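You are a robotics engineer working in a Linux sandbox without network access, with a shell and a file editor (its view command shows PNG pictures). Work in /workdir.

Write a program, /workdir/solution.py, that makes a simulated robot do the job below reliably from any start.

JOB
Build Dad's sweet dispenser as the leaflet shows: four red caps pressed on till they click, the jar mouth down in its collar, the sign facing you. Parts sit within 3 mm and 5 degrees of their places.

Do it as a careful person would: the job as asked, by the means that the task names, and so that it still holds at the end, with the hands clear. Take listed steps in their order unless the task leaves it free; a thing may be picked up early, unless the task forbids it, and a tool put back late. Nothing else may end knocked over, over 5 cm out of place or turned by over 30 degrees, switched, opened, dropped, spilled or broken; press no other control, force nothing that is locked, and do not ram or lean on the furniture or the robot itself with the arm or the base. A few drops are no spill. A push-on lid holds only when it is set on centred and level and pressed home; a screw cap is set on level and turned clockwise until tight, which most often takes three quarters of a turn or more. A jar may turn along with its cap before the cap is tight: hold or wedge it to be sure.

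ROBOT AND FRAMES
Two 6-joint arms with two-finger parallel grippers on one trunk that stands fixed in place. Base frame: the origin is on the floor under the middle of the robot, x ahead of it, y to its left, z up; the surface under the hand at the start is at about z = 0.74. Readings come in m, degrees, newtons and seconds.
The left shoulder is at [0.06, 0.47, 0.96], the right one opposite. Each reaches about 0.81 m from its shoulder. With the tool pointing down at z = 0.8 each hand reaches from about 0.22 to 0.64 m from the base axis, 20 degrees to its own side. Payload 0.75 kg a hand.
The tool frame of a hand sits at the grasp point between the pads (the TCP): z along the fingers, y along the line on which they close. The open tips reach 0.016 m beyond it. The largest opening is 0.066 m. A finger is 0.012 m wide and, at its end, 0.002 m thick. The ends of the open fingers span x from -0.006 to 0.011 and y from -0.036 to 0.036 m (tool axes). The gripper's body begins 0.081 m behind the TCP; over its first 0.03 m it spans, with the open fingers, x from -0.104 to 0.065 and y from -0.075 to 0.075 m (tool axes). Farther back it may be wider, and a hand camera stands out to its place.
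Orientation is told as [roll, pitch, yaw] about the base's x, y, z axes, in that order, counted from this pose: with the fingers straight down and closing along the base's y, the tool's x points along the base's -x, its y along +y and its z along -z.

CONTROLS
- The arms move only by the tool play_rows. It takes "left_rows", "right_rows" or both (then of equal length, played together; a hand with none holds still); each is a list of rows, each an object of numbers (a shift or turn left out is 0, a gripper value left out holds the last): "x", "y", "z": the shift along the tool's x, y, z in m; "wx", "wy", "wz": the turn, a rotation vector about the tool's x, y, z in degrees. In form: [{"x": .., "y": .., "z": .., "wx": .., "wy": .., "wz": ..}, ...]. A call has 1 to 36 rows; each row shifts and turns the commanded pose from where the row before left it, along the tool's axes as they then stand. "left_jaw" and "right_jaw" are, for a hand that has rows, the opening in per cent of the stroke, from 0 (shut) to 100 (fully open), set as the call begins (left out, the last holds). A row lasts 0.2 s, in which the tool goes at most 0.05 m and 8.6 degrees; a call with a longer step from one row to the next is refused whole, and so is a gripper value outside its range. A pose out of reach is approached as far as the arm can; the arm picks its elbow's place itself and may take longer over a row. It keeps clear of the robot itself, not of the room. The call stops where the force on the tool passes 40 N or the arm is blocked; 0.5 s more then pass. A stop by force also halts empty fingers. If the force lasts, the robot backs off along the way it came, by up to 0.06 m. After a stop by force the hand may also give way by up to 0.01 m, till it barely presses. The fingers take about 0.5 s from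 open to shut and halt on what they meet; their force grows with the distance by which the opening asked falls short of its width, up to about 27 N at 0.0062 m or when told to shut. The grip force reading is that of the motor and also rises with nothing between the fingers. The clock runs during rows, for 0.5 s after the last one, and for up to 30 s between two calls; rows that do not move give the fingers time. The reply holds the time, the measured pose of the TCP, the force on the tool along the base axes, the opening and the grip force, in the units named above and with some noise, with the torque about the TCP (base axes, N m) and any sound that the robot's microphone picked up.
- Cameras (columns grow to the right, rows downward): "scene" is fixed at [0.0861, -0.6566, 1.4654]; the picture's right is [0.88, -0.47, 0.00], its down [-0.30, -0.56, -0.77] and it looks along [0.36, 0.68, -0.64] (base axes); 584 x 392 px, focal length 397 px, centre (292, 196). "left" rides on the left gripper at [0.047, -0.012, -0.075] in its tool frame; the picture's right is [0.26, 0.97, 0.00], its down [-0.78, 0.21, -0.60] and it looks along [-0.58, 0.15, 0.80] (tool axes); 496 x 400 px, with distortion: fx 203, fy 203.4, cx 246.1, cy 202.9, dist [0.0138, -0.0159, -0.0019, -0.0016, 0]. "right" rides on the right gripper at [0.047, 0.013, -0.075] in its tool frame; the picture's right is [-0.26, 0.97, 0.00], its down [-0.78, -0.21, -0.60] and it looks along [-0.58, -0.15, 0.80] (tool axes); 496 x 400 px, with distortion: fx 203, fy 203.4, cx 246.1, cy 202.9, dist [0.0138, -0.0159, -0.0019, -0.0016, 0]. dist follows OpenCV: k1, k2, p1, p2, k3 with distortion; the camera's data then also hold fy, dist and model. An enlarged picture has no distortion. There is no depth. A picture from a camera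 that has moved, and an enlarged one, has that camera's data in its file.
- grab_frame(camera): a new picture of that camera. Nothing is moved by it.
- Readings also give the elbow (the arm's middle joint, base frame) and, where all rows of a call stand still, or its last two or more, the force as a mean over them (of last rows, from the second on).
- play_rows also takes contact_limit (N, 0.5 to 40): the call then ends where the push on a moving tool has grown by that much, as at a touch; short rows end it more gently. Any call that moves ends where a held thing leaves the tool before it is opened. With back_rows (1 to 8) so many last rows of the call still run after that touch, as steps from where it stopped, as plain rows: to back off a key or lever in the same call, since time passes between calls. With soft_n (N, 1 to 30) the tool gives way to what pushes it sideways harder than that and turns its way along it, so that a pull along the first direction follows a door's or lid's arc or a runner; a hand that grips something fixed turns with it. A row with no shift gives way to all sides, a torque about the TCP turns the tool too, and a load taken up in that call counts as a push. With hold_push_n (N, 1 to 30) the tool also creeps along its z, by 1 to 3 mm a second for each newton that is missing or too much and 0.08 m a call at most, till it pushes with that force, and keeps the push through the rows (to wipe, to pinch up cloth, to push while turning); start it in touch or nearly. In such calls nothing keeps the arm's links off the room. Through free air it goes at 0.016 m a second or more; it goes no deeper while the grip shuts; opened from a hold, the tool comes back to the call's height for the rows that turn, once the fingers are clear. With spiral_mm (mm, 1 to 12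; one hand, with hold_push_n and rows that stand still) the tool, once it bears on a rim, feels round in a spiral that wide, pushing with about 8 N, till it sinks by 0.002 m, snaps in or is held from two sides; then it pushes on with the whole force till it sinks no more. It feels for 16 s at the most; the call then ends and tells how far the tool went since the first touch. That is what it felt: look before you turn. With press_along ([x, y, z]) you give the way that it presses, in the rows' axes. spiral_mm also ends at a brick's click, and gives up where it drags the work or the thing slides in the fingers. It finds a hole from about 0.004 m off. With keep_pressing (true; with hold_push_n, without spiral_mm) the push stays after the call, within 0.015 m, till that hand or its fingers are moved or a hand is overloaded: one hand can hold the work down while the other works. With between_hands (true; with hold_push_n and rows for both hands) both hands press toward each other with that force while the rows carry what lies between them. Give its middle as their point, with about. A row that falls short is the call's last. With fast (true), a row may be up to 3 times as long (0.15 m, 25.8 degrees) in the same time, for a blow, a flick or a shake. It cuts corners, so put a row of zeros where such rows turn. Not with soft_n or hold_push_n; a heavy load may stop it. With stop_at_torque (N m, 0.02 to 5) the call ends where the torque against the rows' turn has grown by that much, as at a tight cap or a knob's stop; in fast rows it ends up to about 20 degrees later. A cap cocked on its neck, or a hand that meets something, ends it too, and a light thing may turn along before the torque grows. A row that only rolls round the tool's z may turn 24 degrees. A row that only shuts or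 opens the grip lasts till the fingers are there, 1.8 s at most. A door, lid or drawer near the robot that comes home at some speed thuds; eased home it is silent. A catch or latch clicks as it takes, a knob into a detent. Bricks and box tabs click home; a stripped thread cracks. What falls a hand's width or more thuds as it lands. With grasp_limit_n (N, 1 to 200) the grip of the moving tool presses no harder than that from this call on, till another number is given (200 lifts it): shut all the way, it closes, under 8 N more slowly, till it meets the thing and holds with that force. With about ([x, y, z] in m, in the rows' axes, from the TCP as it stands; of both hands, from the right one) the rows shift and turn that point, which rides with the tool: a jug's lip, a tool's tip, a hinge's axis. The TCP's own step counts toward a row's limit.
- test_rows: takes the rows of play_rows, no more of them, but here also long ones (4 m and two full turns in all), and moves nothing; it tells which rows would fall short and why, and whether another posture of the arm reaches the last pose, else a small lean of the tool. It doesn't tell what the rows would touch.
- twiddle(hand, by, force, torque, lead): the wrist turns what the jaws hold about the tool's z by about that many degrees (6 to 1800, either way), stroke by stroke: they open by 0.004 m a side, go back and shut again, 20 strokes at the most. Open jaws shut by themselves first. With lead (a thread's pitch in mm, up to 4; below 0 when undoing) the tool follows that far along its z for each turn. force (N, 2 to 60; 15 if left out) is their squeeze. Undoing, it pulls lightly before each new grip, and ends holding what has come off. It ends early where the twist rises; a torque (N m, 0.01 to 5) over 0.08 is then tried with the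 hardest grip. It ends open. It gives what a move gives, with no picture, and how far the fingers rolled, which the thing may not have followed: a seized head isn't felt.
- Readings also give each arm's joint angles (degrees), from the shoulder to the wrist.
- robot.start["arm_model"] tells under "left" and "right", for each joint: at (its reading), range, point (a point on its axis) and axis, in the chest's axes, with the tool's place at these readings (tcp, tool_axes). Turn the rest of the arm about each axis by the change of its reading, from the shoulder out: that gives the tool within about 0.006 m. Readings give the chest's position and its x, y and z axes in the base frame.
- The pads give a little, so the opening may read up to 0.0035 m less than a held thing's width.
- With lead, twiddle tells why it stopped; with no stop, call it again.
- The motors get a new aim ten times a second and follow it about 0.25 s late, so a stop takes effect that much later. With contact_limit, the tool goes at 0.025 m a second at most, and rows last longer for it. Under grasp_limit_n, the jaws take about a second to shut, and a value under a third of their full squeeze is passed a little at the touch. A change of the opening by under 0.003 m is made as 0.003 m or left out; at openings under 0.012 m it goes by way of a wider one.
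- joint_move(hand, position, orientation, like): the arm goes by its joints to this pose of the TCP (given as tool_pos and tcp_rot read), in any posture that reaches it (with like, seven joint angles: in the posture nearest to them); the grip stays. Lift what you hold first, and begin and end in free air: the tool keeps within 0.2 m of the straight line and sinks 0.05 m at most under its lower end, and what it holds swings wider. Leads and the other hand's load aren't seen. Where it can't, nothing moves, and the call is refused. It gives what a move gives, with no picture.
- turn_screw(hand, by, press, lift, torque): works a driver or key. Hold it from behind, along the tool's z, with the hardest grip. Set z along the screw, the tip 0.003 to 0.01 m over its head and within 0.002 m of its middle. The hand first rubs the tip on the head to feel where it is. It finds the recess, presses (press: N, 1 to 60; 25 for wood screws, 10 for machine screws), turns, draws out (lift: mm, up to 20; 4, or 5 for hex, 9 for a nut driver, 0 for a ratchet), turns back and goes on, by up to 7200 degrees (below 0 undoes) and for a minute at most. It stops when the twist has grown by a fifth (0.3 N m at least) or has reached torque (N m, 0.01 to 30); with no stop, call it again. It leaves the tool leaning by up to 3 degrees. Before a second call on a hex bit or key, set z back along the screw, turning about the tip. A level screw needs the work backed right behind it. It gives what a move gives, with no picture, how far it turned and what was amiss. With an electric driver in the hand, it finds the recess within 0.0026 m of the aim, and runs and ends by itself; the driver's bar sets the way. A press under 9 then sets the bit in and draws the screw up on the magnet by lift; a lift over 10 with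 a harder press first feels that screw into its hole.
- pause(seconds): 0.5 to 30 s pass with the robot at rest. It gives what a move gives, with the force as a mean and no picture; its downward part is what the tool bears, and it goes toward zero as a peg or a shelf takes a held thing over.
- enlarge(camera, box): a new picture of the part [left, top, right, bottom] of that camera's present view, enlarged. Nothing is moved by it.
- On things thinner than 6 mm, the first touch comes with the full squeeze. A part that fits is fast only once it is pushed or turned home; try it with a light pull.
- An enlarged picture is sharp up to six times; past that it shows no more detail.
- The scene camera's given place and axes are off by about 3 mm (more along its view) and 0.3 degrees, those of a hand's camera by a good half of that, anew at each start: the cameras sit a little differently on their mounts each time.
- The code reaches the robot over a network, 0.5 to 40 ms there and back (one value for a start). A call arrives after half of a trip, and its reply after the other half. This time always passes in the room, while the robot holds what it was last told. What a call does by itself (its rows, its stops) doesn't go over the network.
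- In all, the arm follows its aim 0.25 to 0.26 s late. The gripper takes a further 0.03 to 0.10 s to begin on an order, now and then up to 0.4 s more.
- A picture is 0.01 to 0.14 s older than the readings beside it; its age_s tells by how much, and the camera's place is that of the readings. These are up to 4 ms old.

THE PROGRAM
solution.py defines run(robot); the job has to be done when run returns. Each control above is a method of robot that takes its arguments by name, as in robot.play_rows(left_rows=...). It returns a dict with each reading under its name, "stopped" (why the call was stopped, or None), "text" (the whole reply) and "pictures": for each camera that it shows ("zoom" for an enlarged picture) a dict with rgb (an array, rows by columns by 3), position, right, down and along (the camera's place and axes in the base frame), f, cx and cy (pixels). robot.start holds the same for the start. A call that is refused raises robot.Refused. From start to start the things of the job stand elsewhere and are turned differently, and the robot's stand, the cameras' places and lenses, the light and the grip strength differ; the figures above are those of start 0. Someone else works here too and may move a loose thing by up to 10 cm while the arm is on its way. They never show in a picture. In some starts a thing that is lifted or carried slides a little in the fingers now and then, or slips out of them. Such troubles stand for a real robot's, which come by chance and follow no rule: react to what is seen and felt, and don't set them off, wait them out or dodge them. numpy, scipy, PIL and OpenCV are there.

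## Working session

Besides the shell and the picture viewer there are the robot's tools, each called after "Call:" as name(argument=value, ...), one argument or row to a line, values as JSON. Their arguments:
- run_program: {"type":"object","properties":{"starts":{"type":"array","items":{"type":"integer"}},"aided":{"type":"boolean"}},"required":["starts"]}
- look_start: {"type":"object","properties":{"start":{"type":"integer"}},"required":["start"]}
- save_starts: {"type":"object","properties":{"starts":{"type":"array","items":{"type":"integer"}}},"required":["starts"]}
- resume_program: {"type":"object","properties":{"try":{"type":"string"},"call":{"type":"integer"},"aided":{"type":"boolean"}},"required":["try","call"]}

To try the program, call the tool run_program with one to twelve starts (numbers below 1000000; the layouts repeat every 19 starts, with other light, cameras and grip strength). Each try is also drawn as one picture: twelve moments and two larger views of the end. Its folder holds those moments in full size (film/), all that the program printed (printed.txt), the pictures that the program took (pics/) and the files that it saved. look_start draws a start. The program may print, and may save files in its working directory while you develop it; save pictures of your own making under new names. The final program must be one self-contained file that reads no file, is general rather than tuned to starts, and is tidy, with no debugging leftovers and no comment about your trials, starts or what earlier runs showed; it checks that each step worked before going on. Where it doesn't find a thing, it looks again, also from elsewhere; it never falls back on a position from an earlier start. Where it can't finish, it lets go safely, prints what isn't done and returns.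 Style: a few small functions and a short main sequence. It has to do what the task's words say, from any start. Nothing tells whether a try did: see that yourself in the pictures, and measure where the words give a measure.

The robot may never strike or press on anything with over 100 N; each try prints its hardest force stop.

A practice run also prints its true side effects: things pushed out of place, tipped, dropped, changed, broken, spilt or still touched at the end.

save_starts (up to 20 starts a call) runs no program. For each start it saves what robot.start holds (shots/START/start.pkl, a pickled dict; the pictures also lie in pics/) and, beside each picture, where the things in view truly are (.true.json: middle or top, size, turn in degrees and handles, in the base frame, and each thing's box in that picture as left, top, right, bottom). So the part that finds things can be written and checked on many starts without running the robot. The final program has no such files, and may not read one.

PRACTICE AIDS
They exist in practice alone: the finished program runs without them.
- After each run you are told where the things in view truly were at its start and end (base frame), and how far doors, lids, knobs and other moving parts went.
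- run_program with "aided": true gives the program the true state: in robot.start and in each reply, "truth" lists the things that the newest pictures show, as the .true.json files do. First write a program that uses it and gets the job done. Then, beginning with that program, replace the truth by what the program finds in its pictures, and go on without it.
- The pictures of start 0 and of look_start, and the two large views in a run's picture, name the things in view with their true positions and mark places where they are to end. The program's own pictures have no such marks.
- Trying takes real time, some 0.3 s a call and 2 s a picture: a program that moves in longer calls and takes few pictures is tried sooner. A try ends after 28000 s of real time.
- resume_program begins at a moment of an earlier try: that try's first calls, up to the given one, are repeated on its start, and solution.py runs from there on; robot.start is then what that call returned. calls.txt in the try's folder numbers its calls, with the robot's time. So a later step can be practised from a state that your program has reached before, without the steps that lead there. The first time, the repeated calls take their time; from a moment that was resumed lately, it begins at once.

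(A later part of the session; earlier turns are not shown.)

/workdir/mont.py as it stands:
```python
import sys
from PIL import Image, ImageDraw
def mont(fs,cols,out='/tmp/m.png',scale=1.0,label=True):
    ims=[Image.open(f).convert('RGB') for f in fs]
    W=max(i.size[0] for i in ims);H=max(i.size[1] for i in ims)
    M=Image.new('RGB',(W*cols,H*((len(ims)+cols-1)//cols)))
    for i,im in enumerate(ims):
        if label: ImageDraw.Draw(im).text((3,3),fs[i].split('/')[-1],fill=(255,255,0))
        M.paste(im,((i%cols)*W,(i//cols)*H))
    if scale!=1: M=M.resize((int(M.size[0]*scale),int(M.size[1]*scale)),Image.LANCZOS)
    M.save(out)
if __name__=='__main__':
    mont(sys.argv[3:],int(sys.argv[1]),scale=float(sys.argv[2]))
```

View /tmp/m.png

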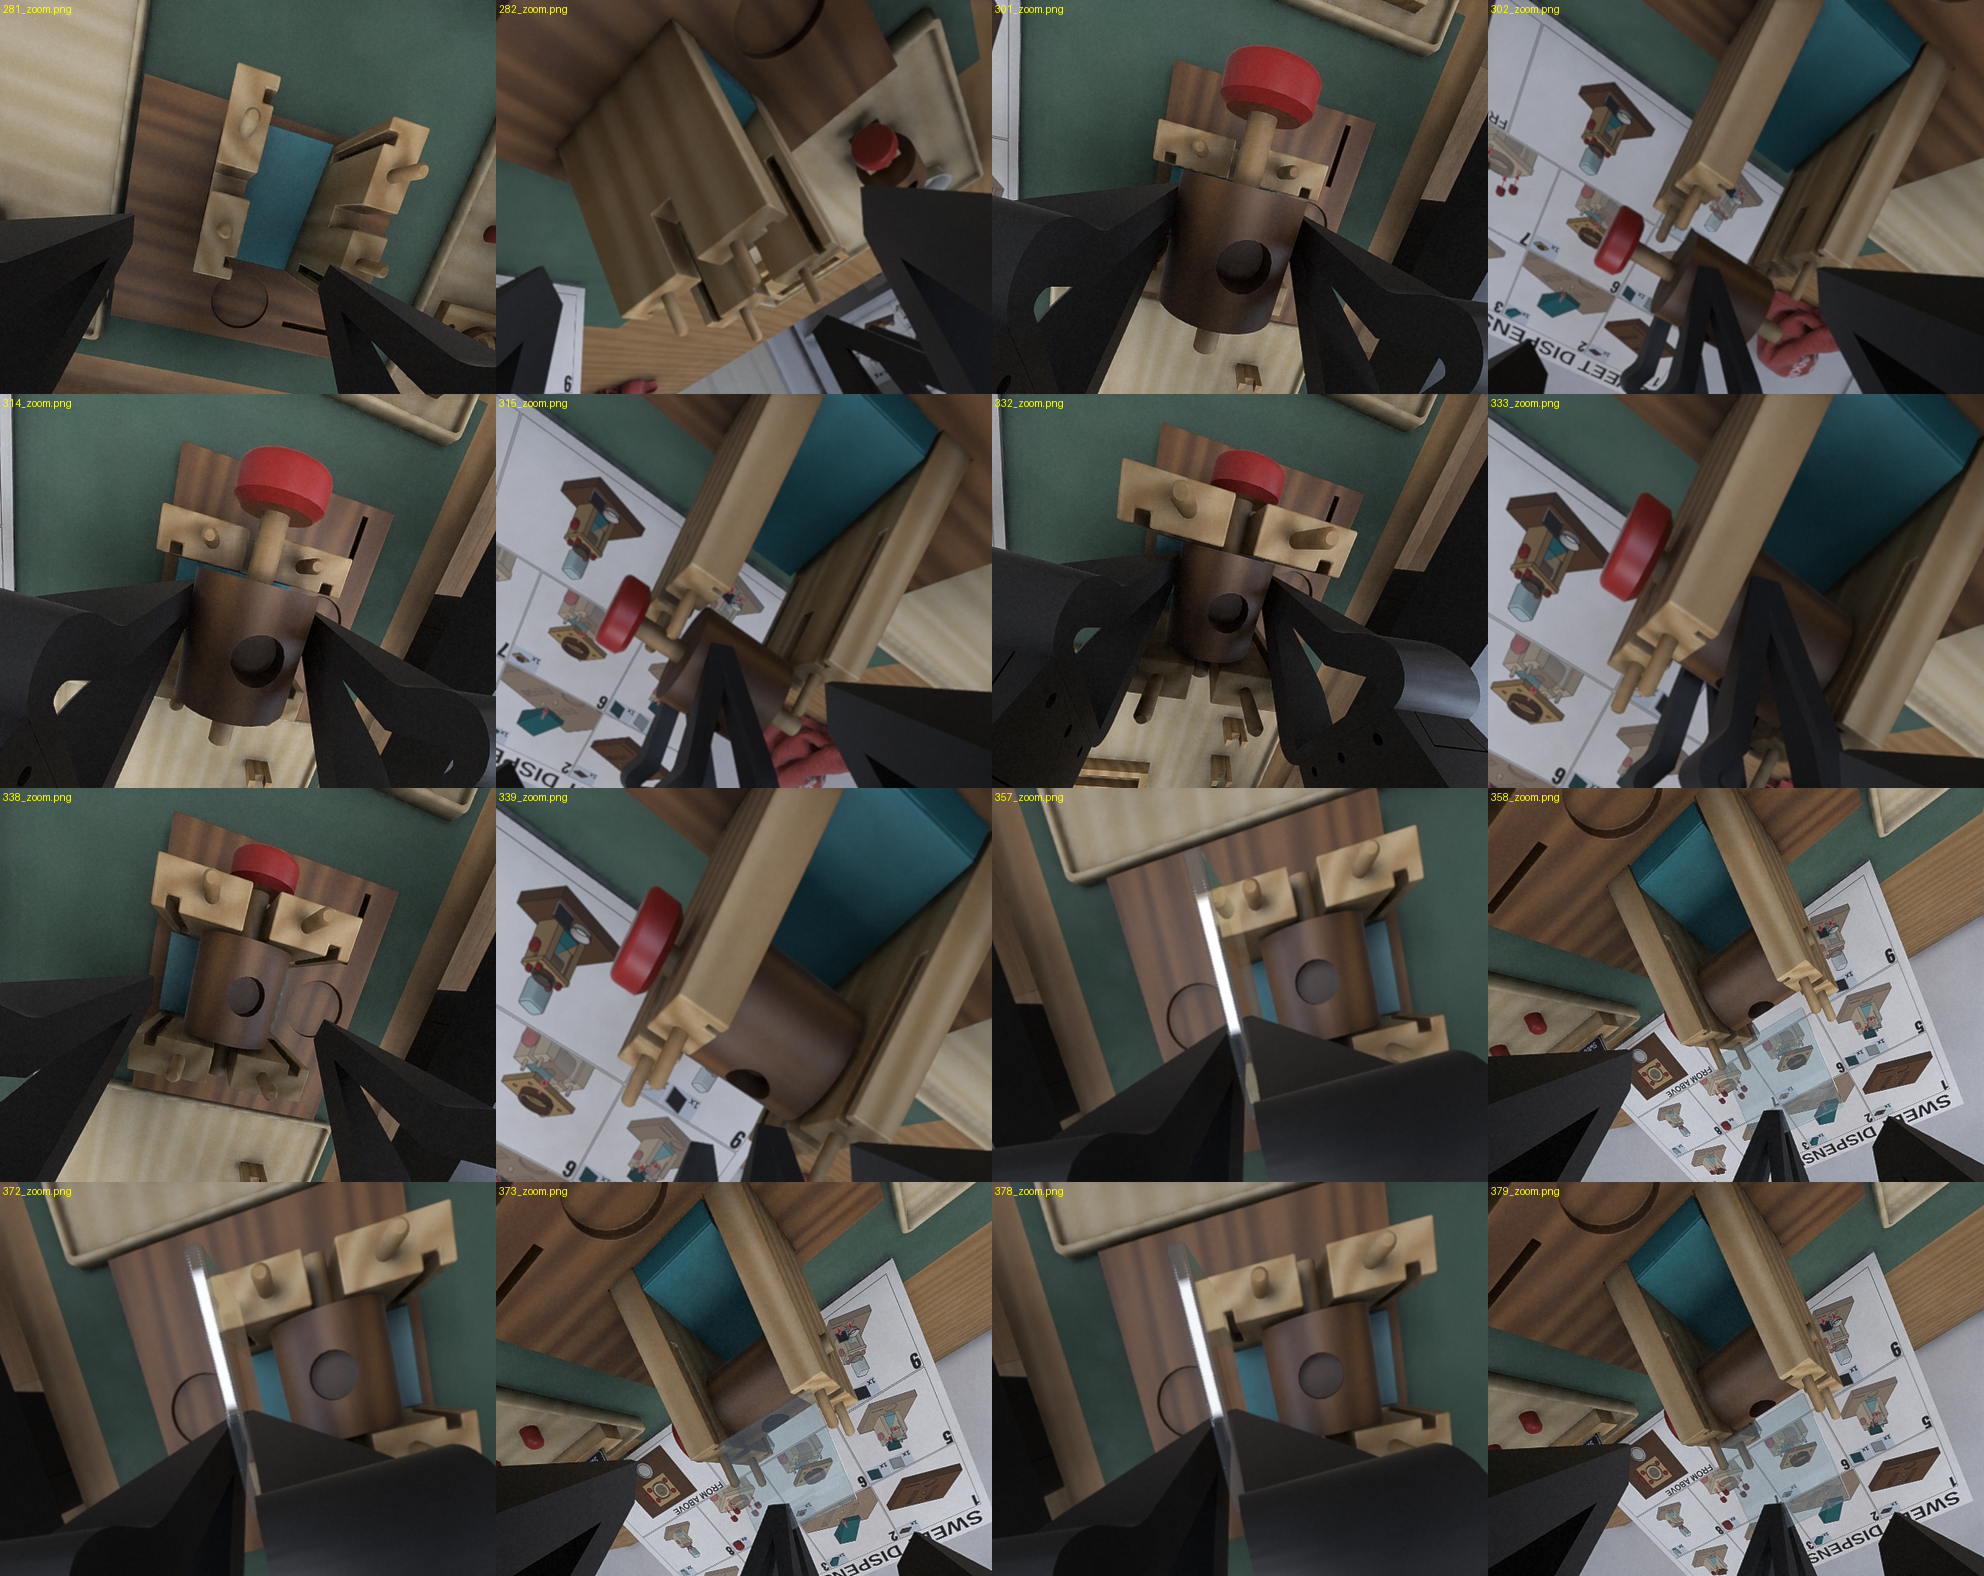

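```bash
cd /workdir/runs/056_start147/pics && python3 ../../../mont.py 4 1 428_zoom.png 429_zoom.png 435_zoom.png 436_zoom.png 473_zoom.png 474_zoom.png 479_zoom.png 480_zoom.png 494_zoom.png 495_zoom.png 516_zoom.png 517_zoom.png; ls | grep png | sort -n | awk -F_ '$1>=516 && $1<=900 {printf "%s ", $1}'
```

```text
516 517 521 522 539 540 545 546 548 549 561 562 566 567 584 585 589 590 592 593 609 610 619 620 624 625 637 638 654 655 668 689 695 699 700 702 703 719 720 724 725 739 740 745 746 748 749 761 762 766 767 780 781 786 787 789 790 809 810 814 815 836 837 846 848 850 854 874 880 883 884 886 887 
```

View /tmp/m.png

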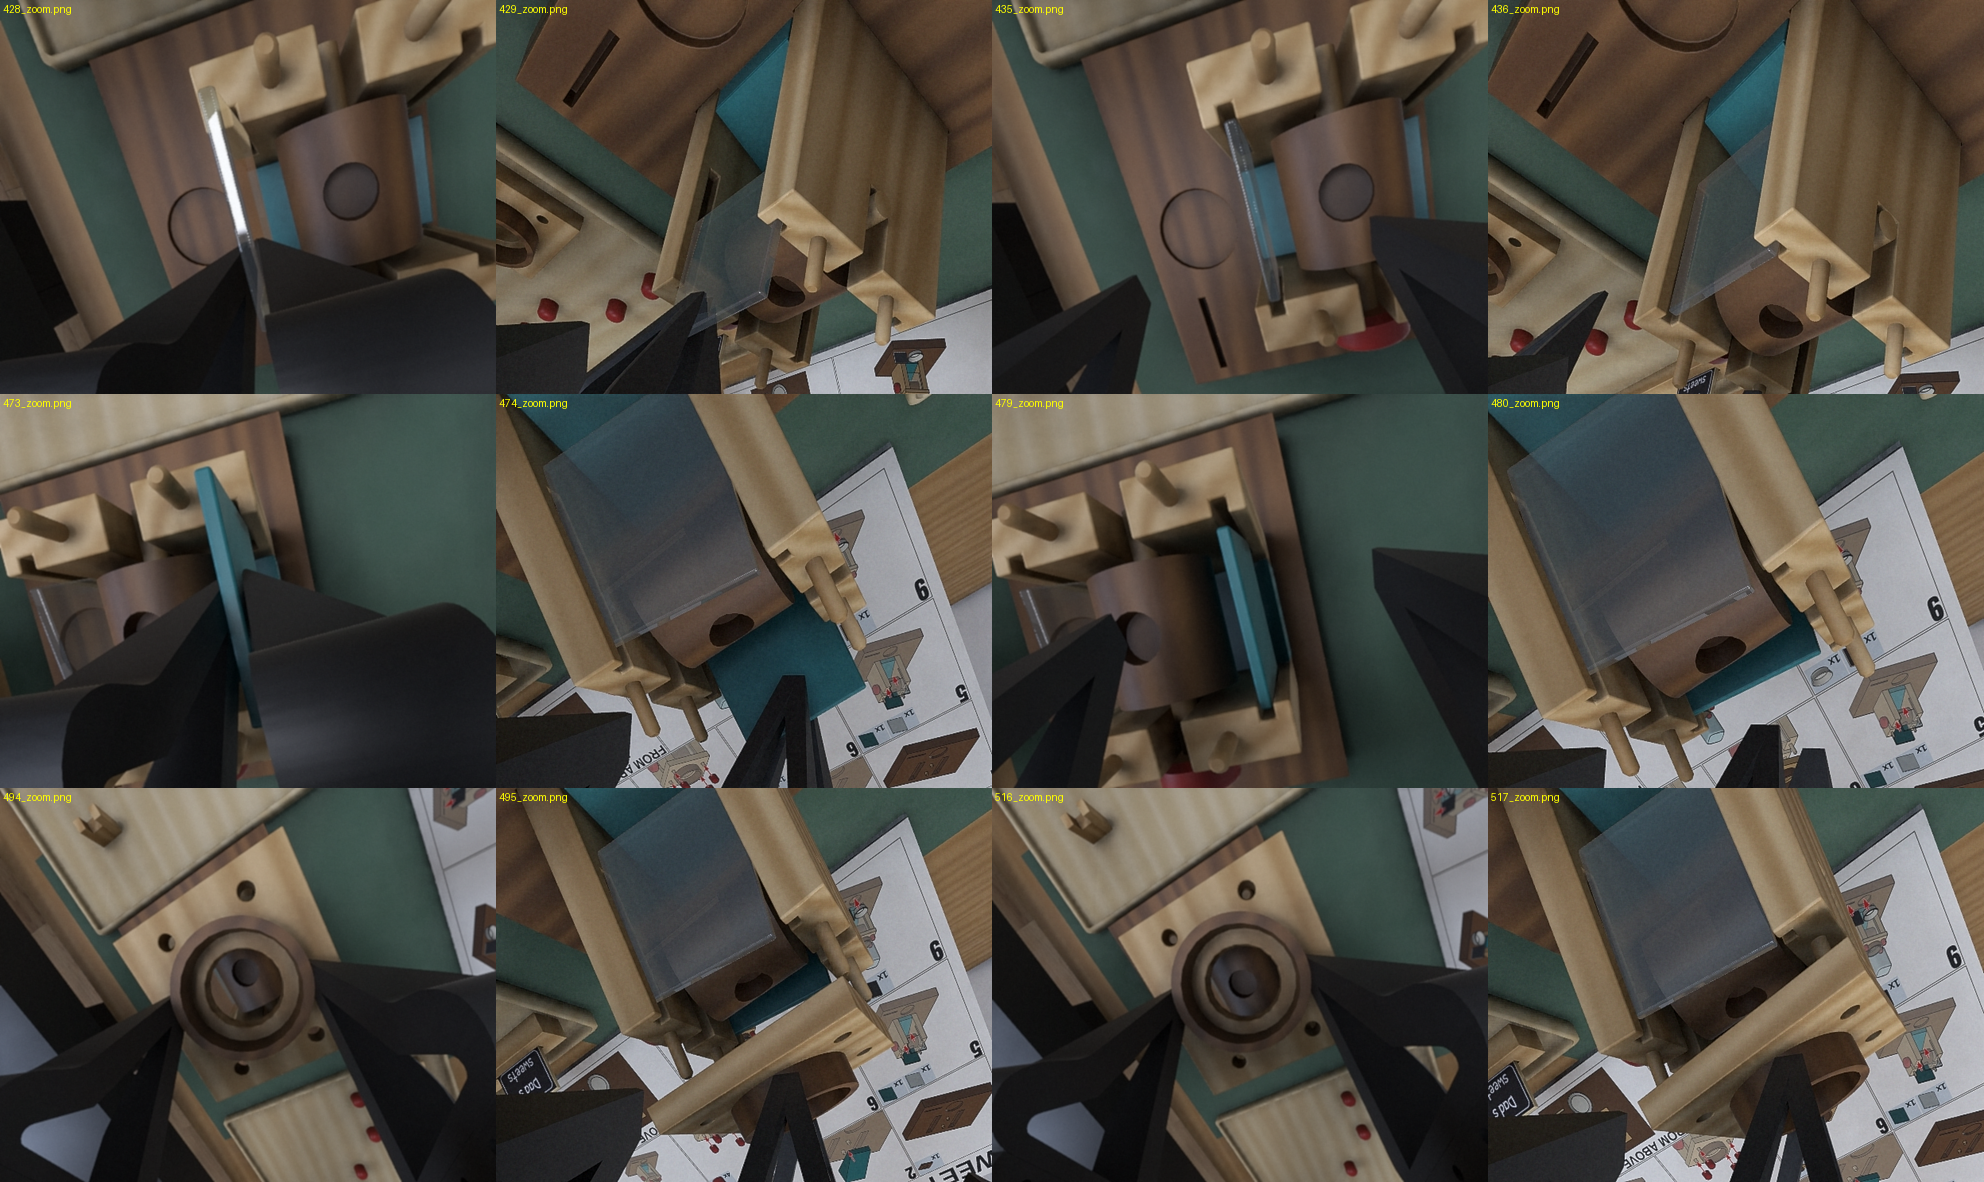

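```bash
cd /workdir/runs/056_start147/pics && python3 ../../../mont.py 3 1.3 449_zoom.png 452_zoom.png 462_zoom.png 450_zoom.png 453_zoom.png 463_zoom.png
```

```text
(no output)
```

View /tmp/m.png

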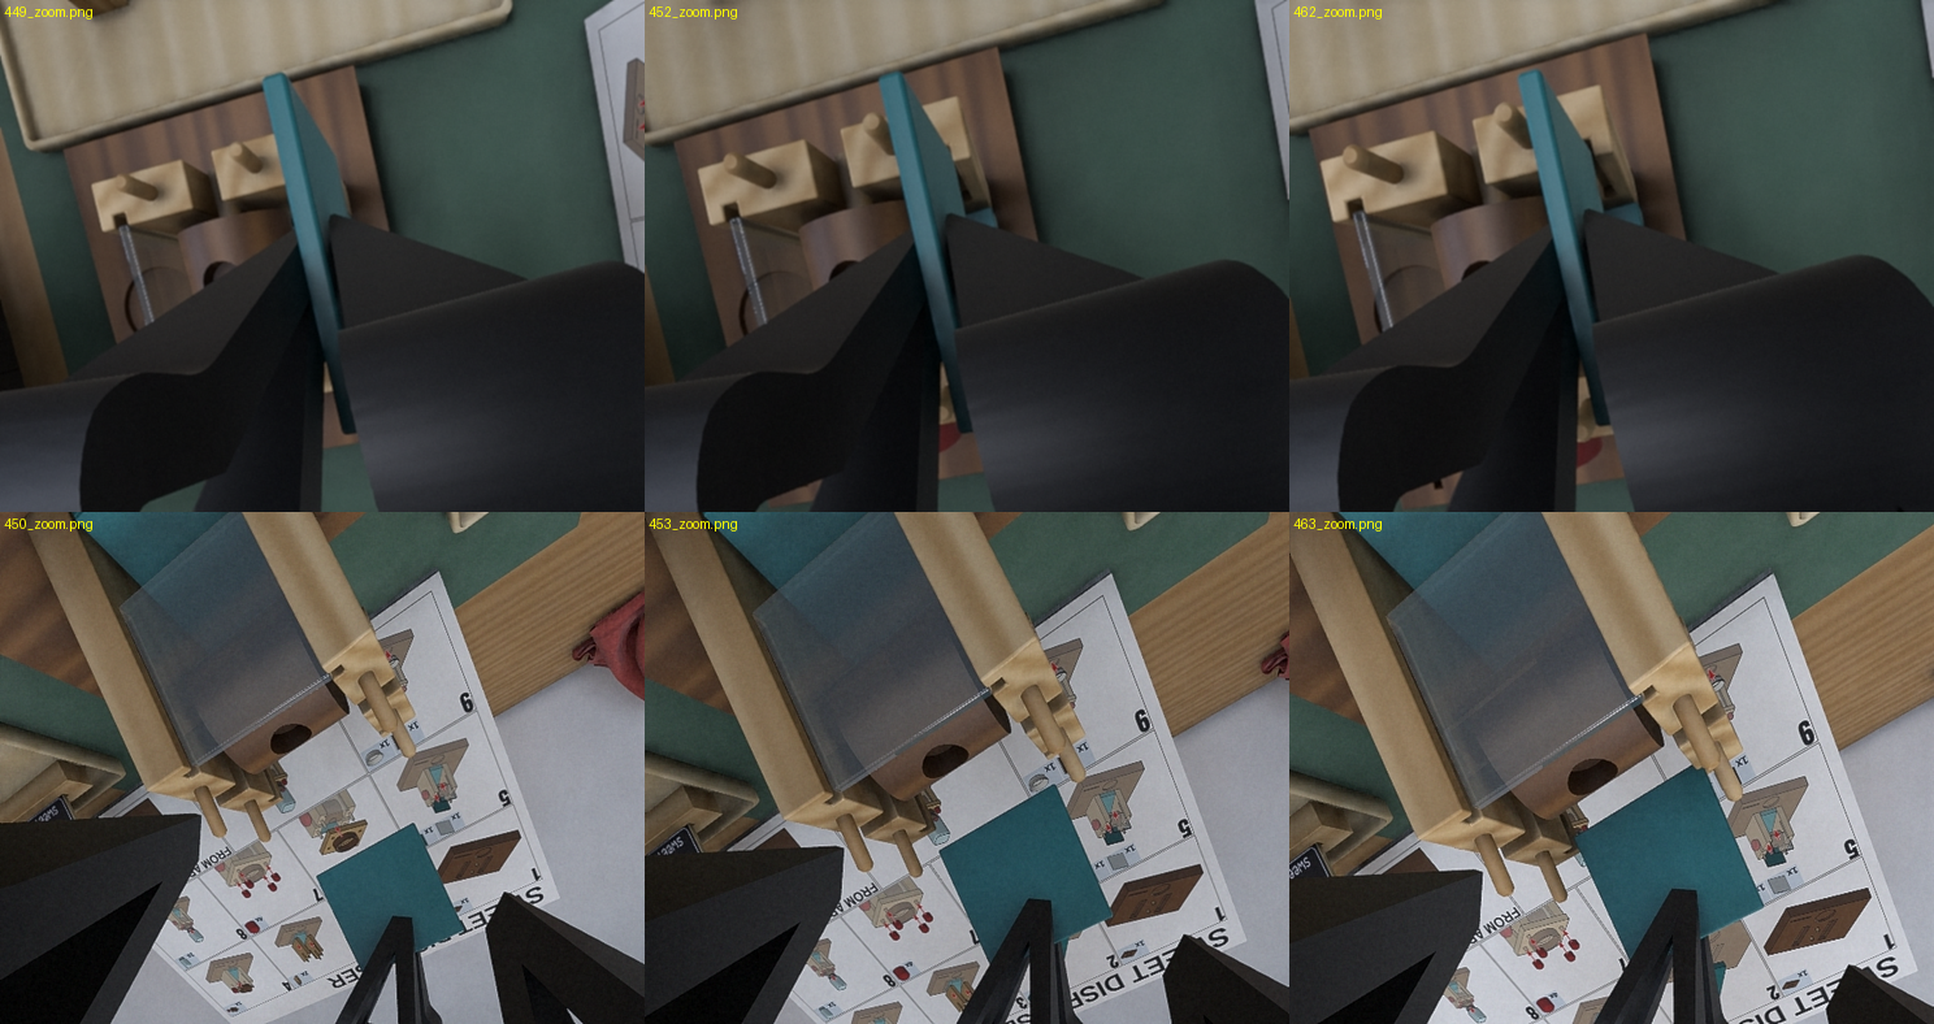

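```bash
cd /workdir && wc -l src/*.py && cat src/p8_main.py
```

```text
  222 src/p1_geo.py
  129 src/p2_kit.py
  282 src/p3_arm.py
  180 src/p4_see.py
  389 src/p5_plan.py
  189 src/p6_grip.py
  452 src/p7_job.py
   73 src/p8_main.py
 1916 total


# ------------------------------------------------------------------------------------ the job


def free_hands(bench):
    """Take both hands up and away; gives the parts that have fallen from them."""
    fallen = []
    for arm in sorted(bench.arms, key=lambda a: a.pose[2, 3]):
        part = arm.load
        if part and arm.clicked:
            release(bench, arm, bench.seats(part)[0].pose, bench.base)
        elif part and not arm.holds:
            part.put(bench.upright(part))
            arm.load = None
            fallen.append(part)
        arm.relax()
        if arm.load is None and arm.gap < FULL_GAP - 3:
            arm.jaw(arm.gap + 10)
        arm.slide(way_out(bench, arm, arm.pose), 8)
        park(bench, arm)
        if arm.load is None:
            arm.jaw(FULL_GAP)
    return fallen


def persist(bench, step, *parts):
    """Do a step; after a mishap, look where things are now and try again."""
    trouble = None
    for attempt in range(7):
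        try:
            if trouble:
                lost = free_hands(bench) + [thing for thing in [trouble.thing] if thing]
                if attempt == 3 and step is not calibrate:
                    survey(bench)
                for thing in lost:
                    search(bench, thing)
            return step(bench, *parts)
        except Stuck as stuck:
            note("STUCK", stuck)
            print("Mishap:", stuck)
            trouble = stuck
    raise trouble


def let_go(bench):
    """Put back whatever a hand still holds, and clear both hands away."""
    for _ in range(4):
        try:
            free_hands(bench)
            for part in [arm.load for arm in bench.arms if arm.load]:
                move_part(bench, part, True)
            free_hands(bench)
            return
        except Stuck as stuck:
            print("Mishap:", stuck)


def run(robot):
    bench = Bench(robot)
    try:
        for step in (calibrate, survey, bring_base):
            persist(bench, step)
        for _ in range(3):
            for part in bench.parts:
                persist(bench, install, part)
            persist(bench, review)
            if not bench.loose():
                break
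    except Stuck as trouble:
        print("Stopped:", trouble)
    let_go(bench)
    print("Not in place: " + ", ".join(part.name for part in bench.loose()) if bench.loose() else "The dispenser is built.")
```

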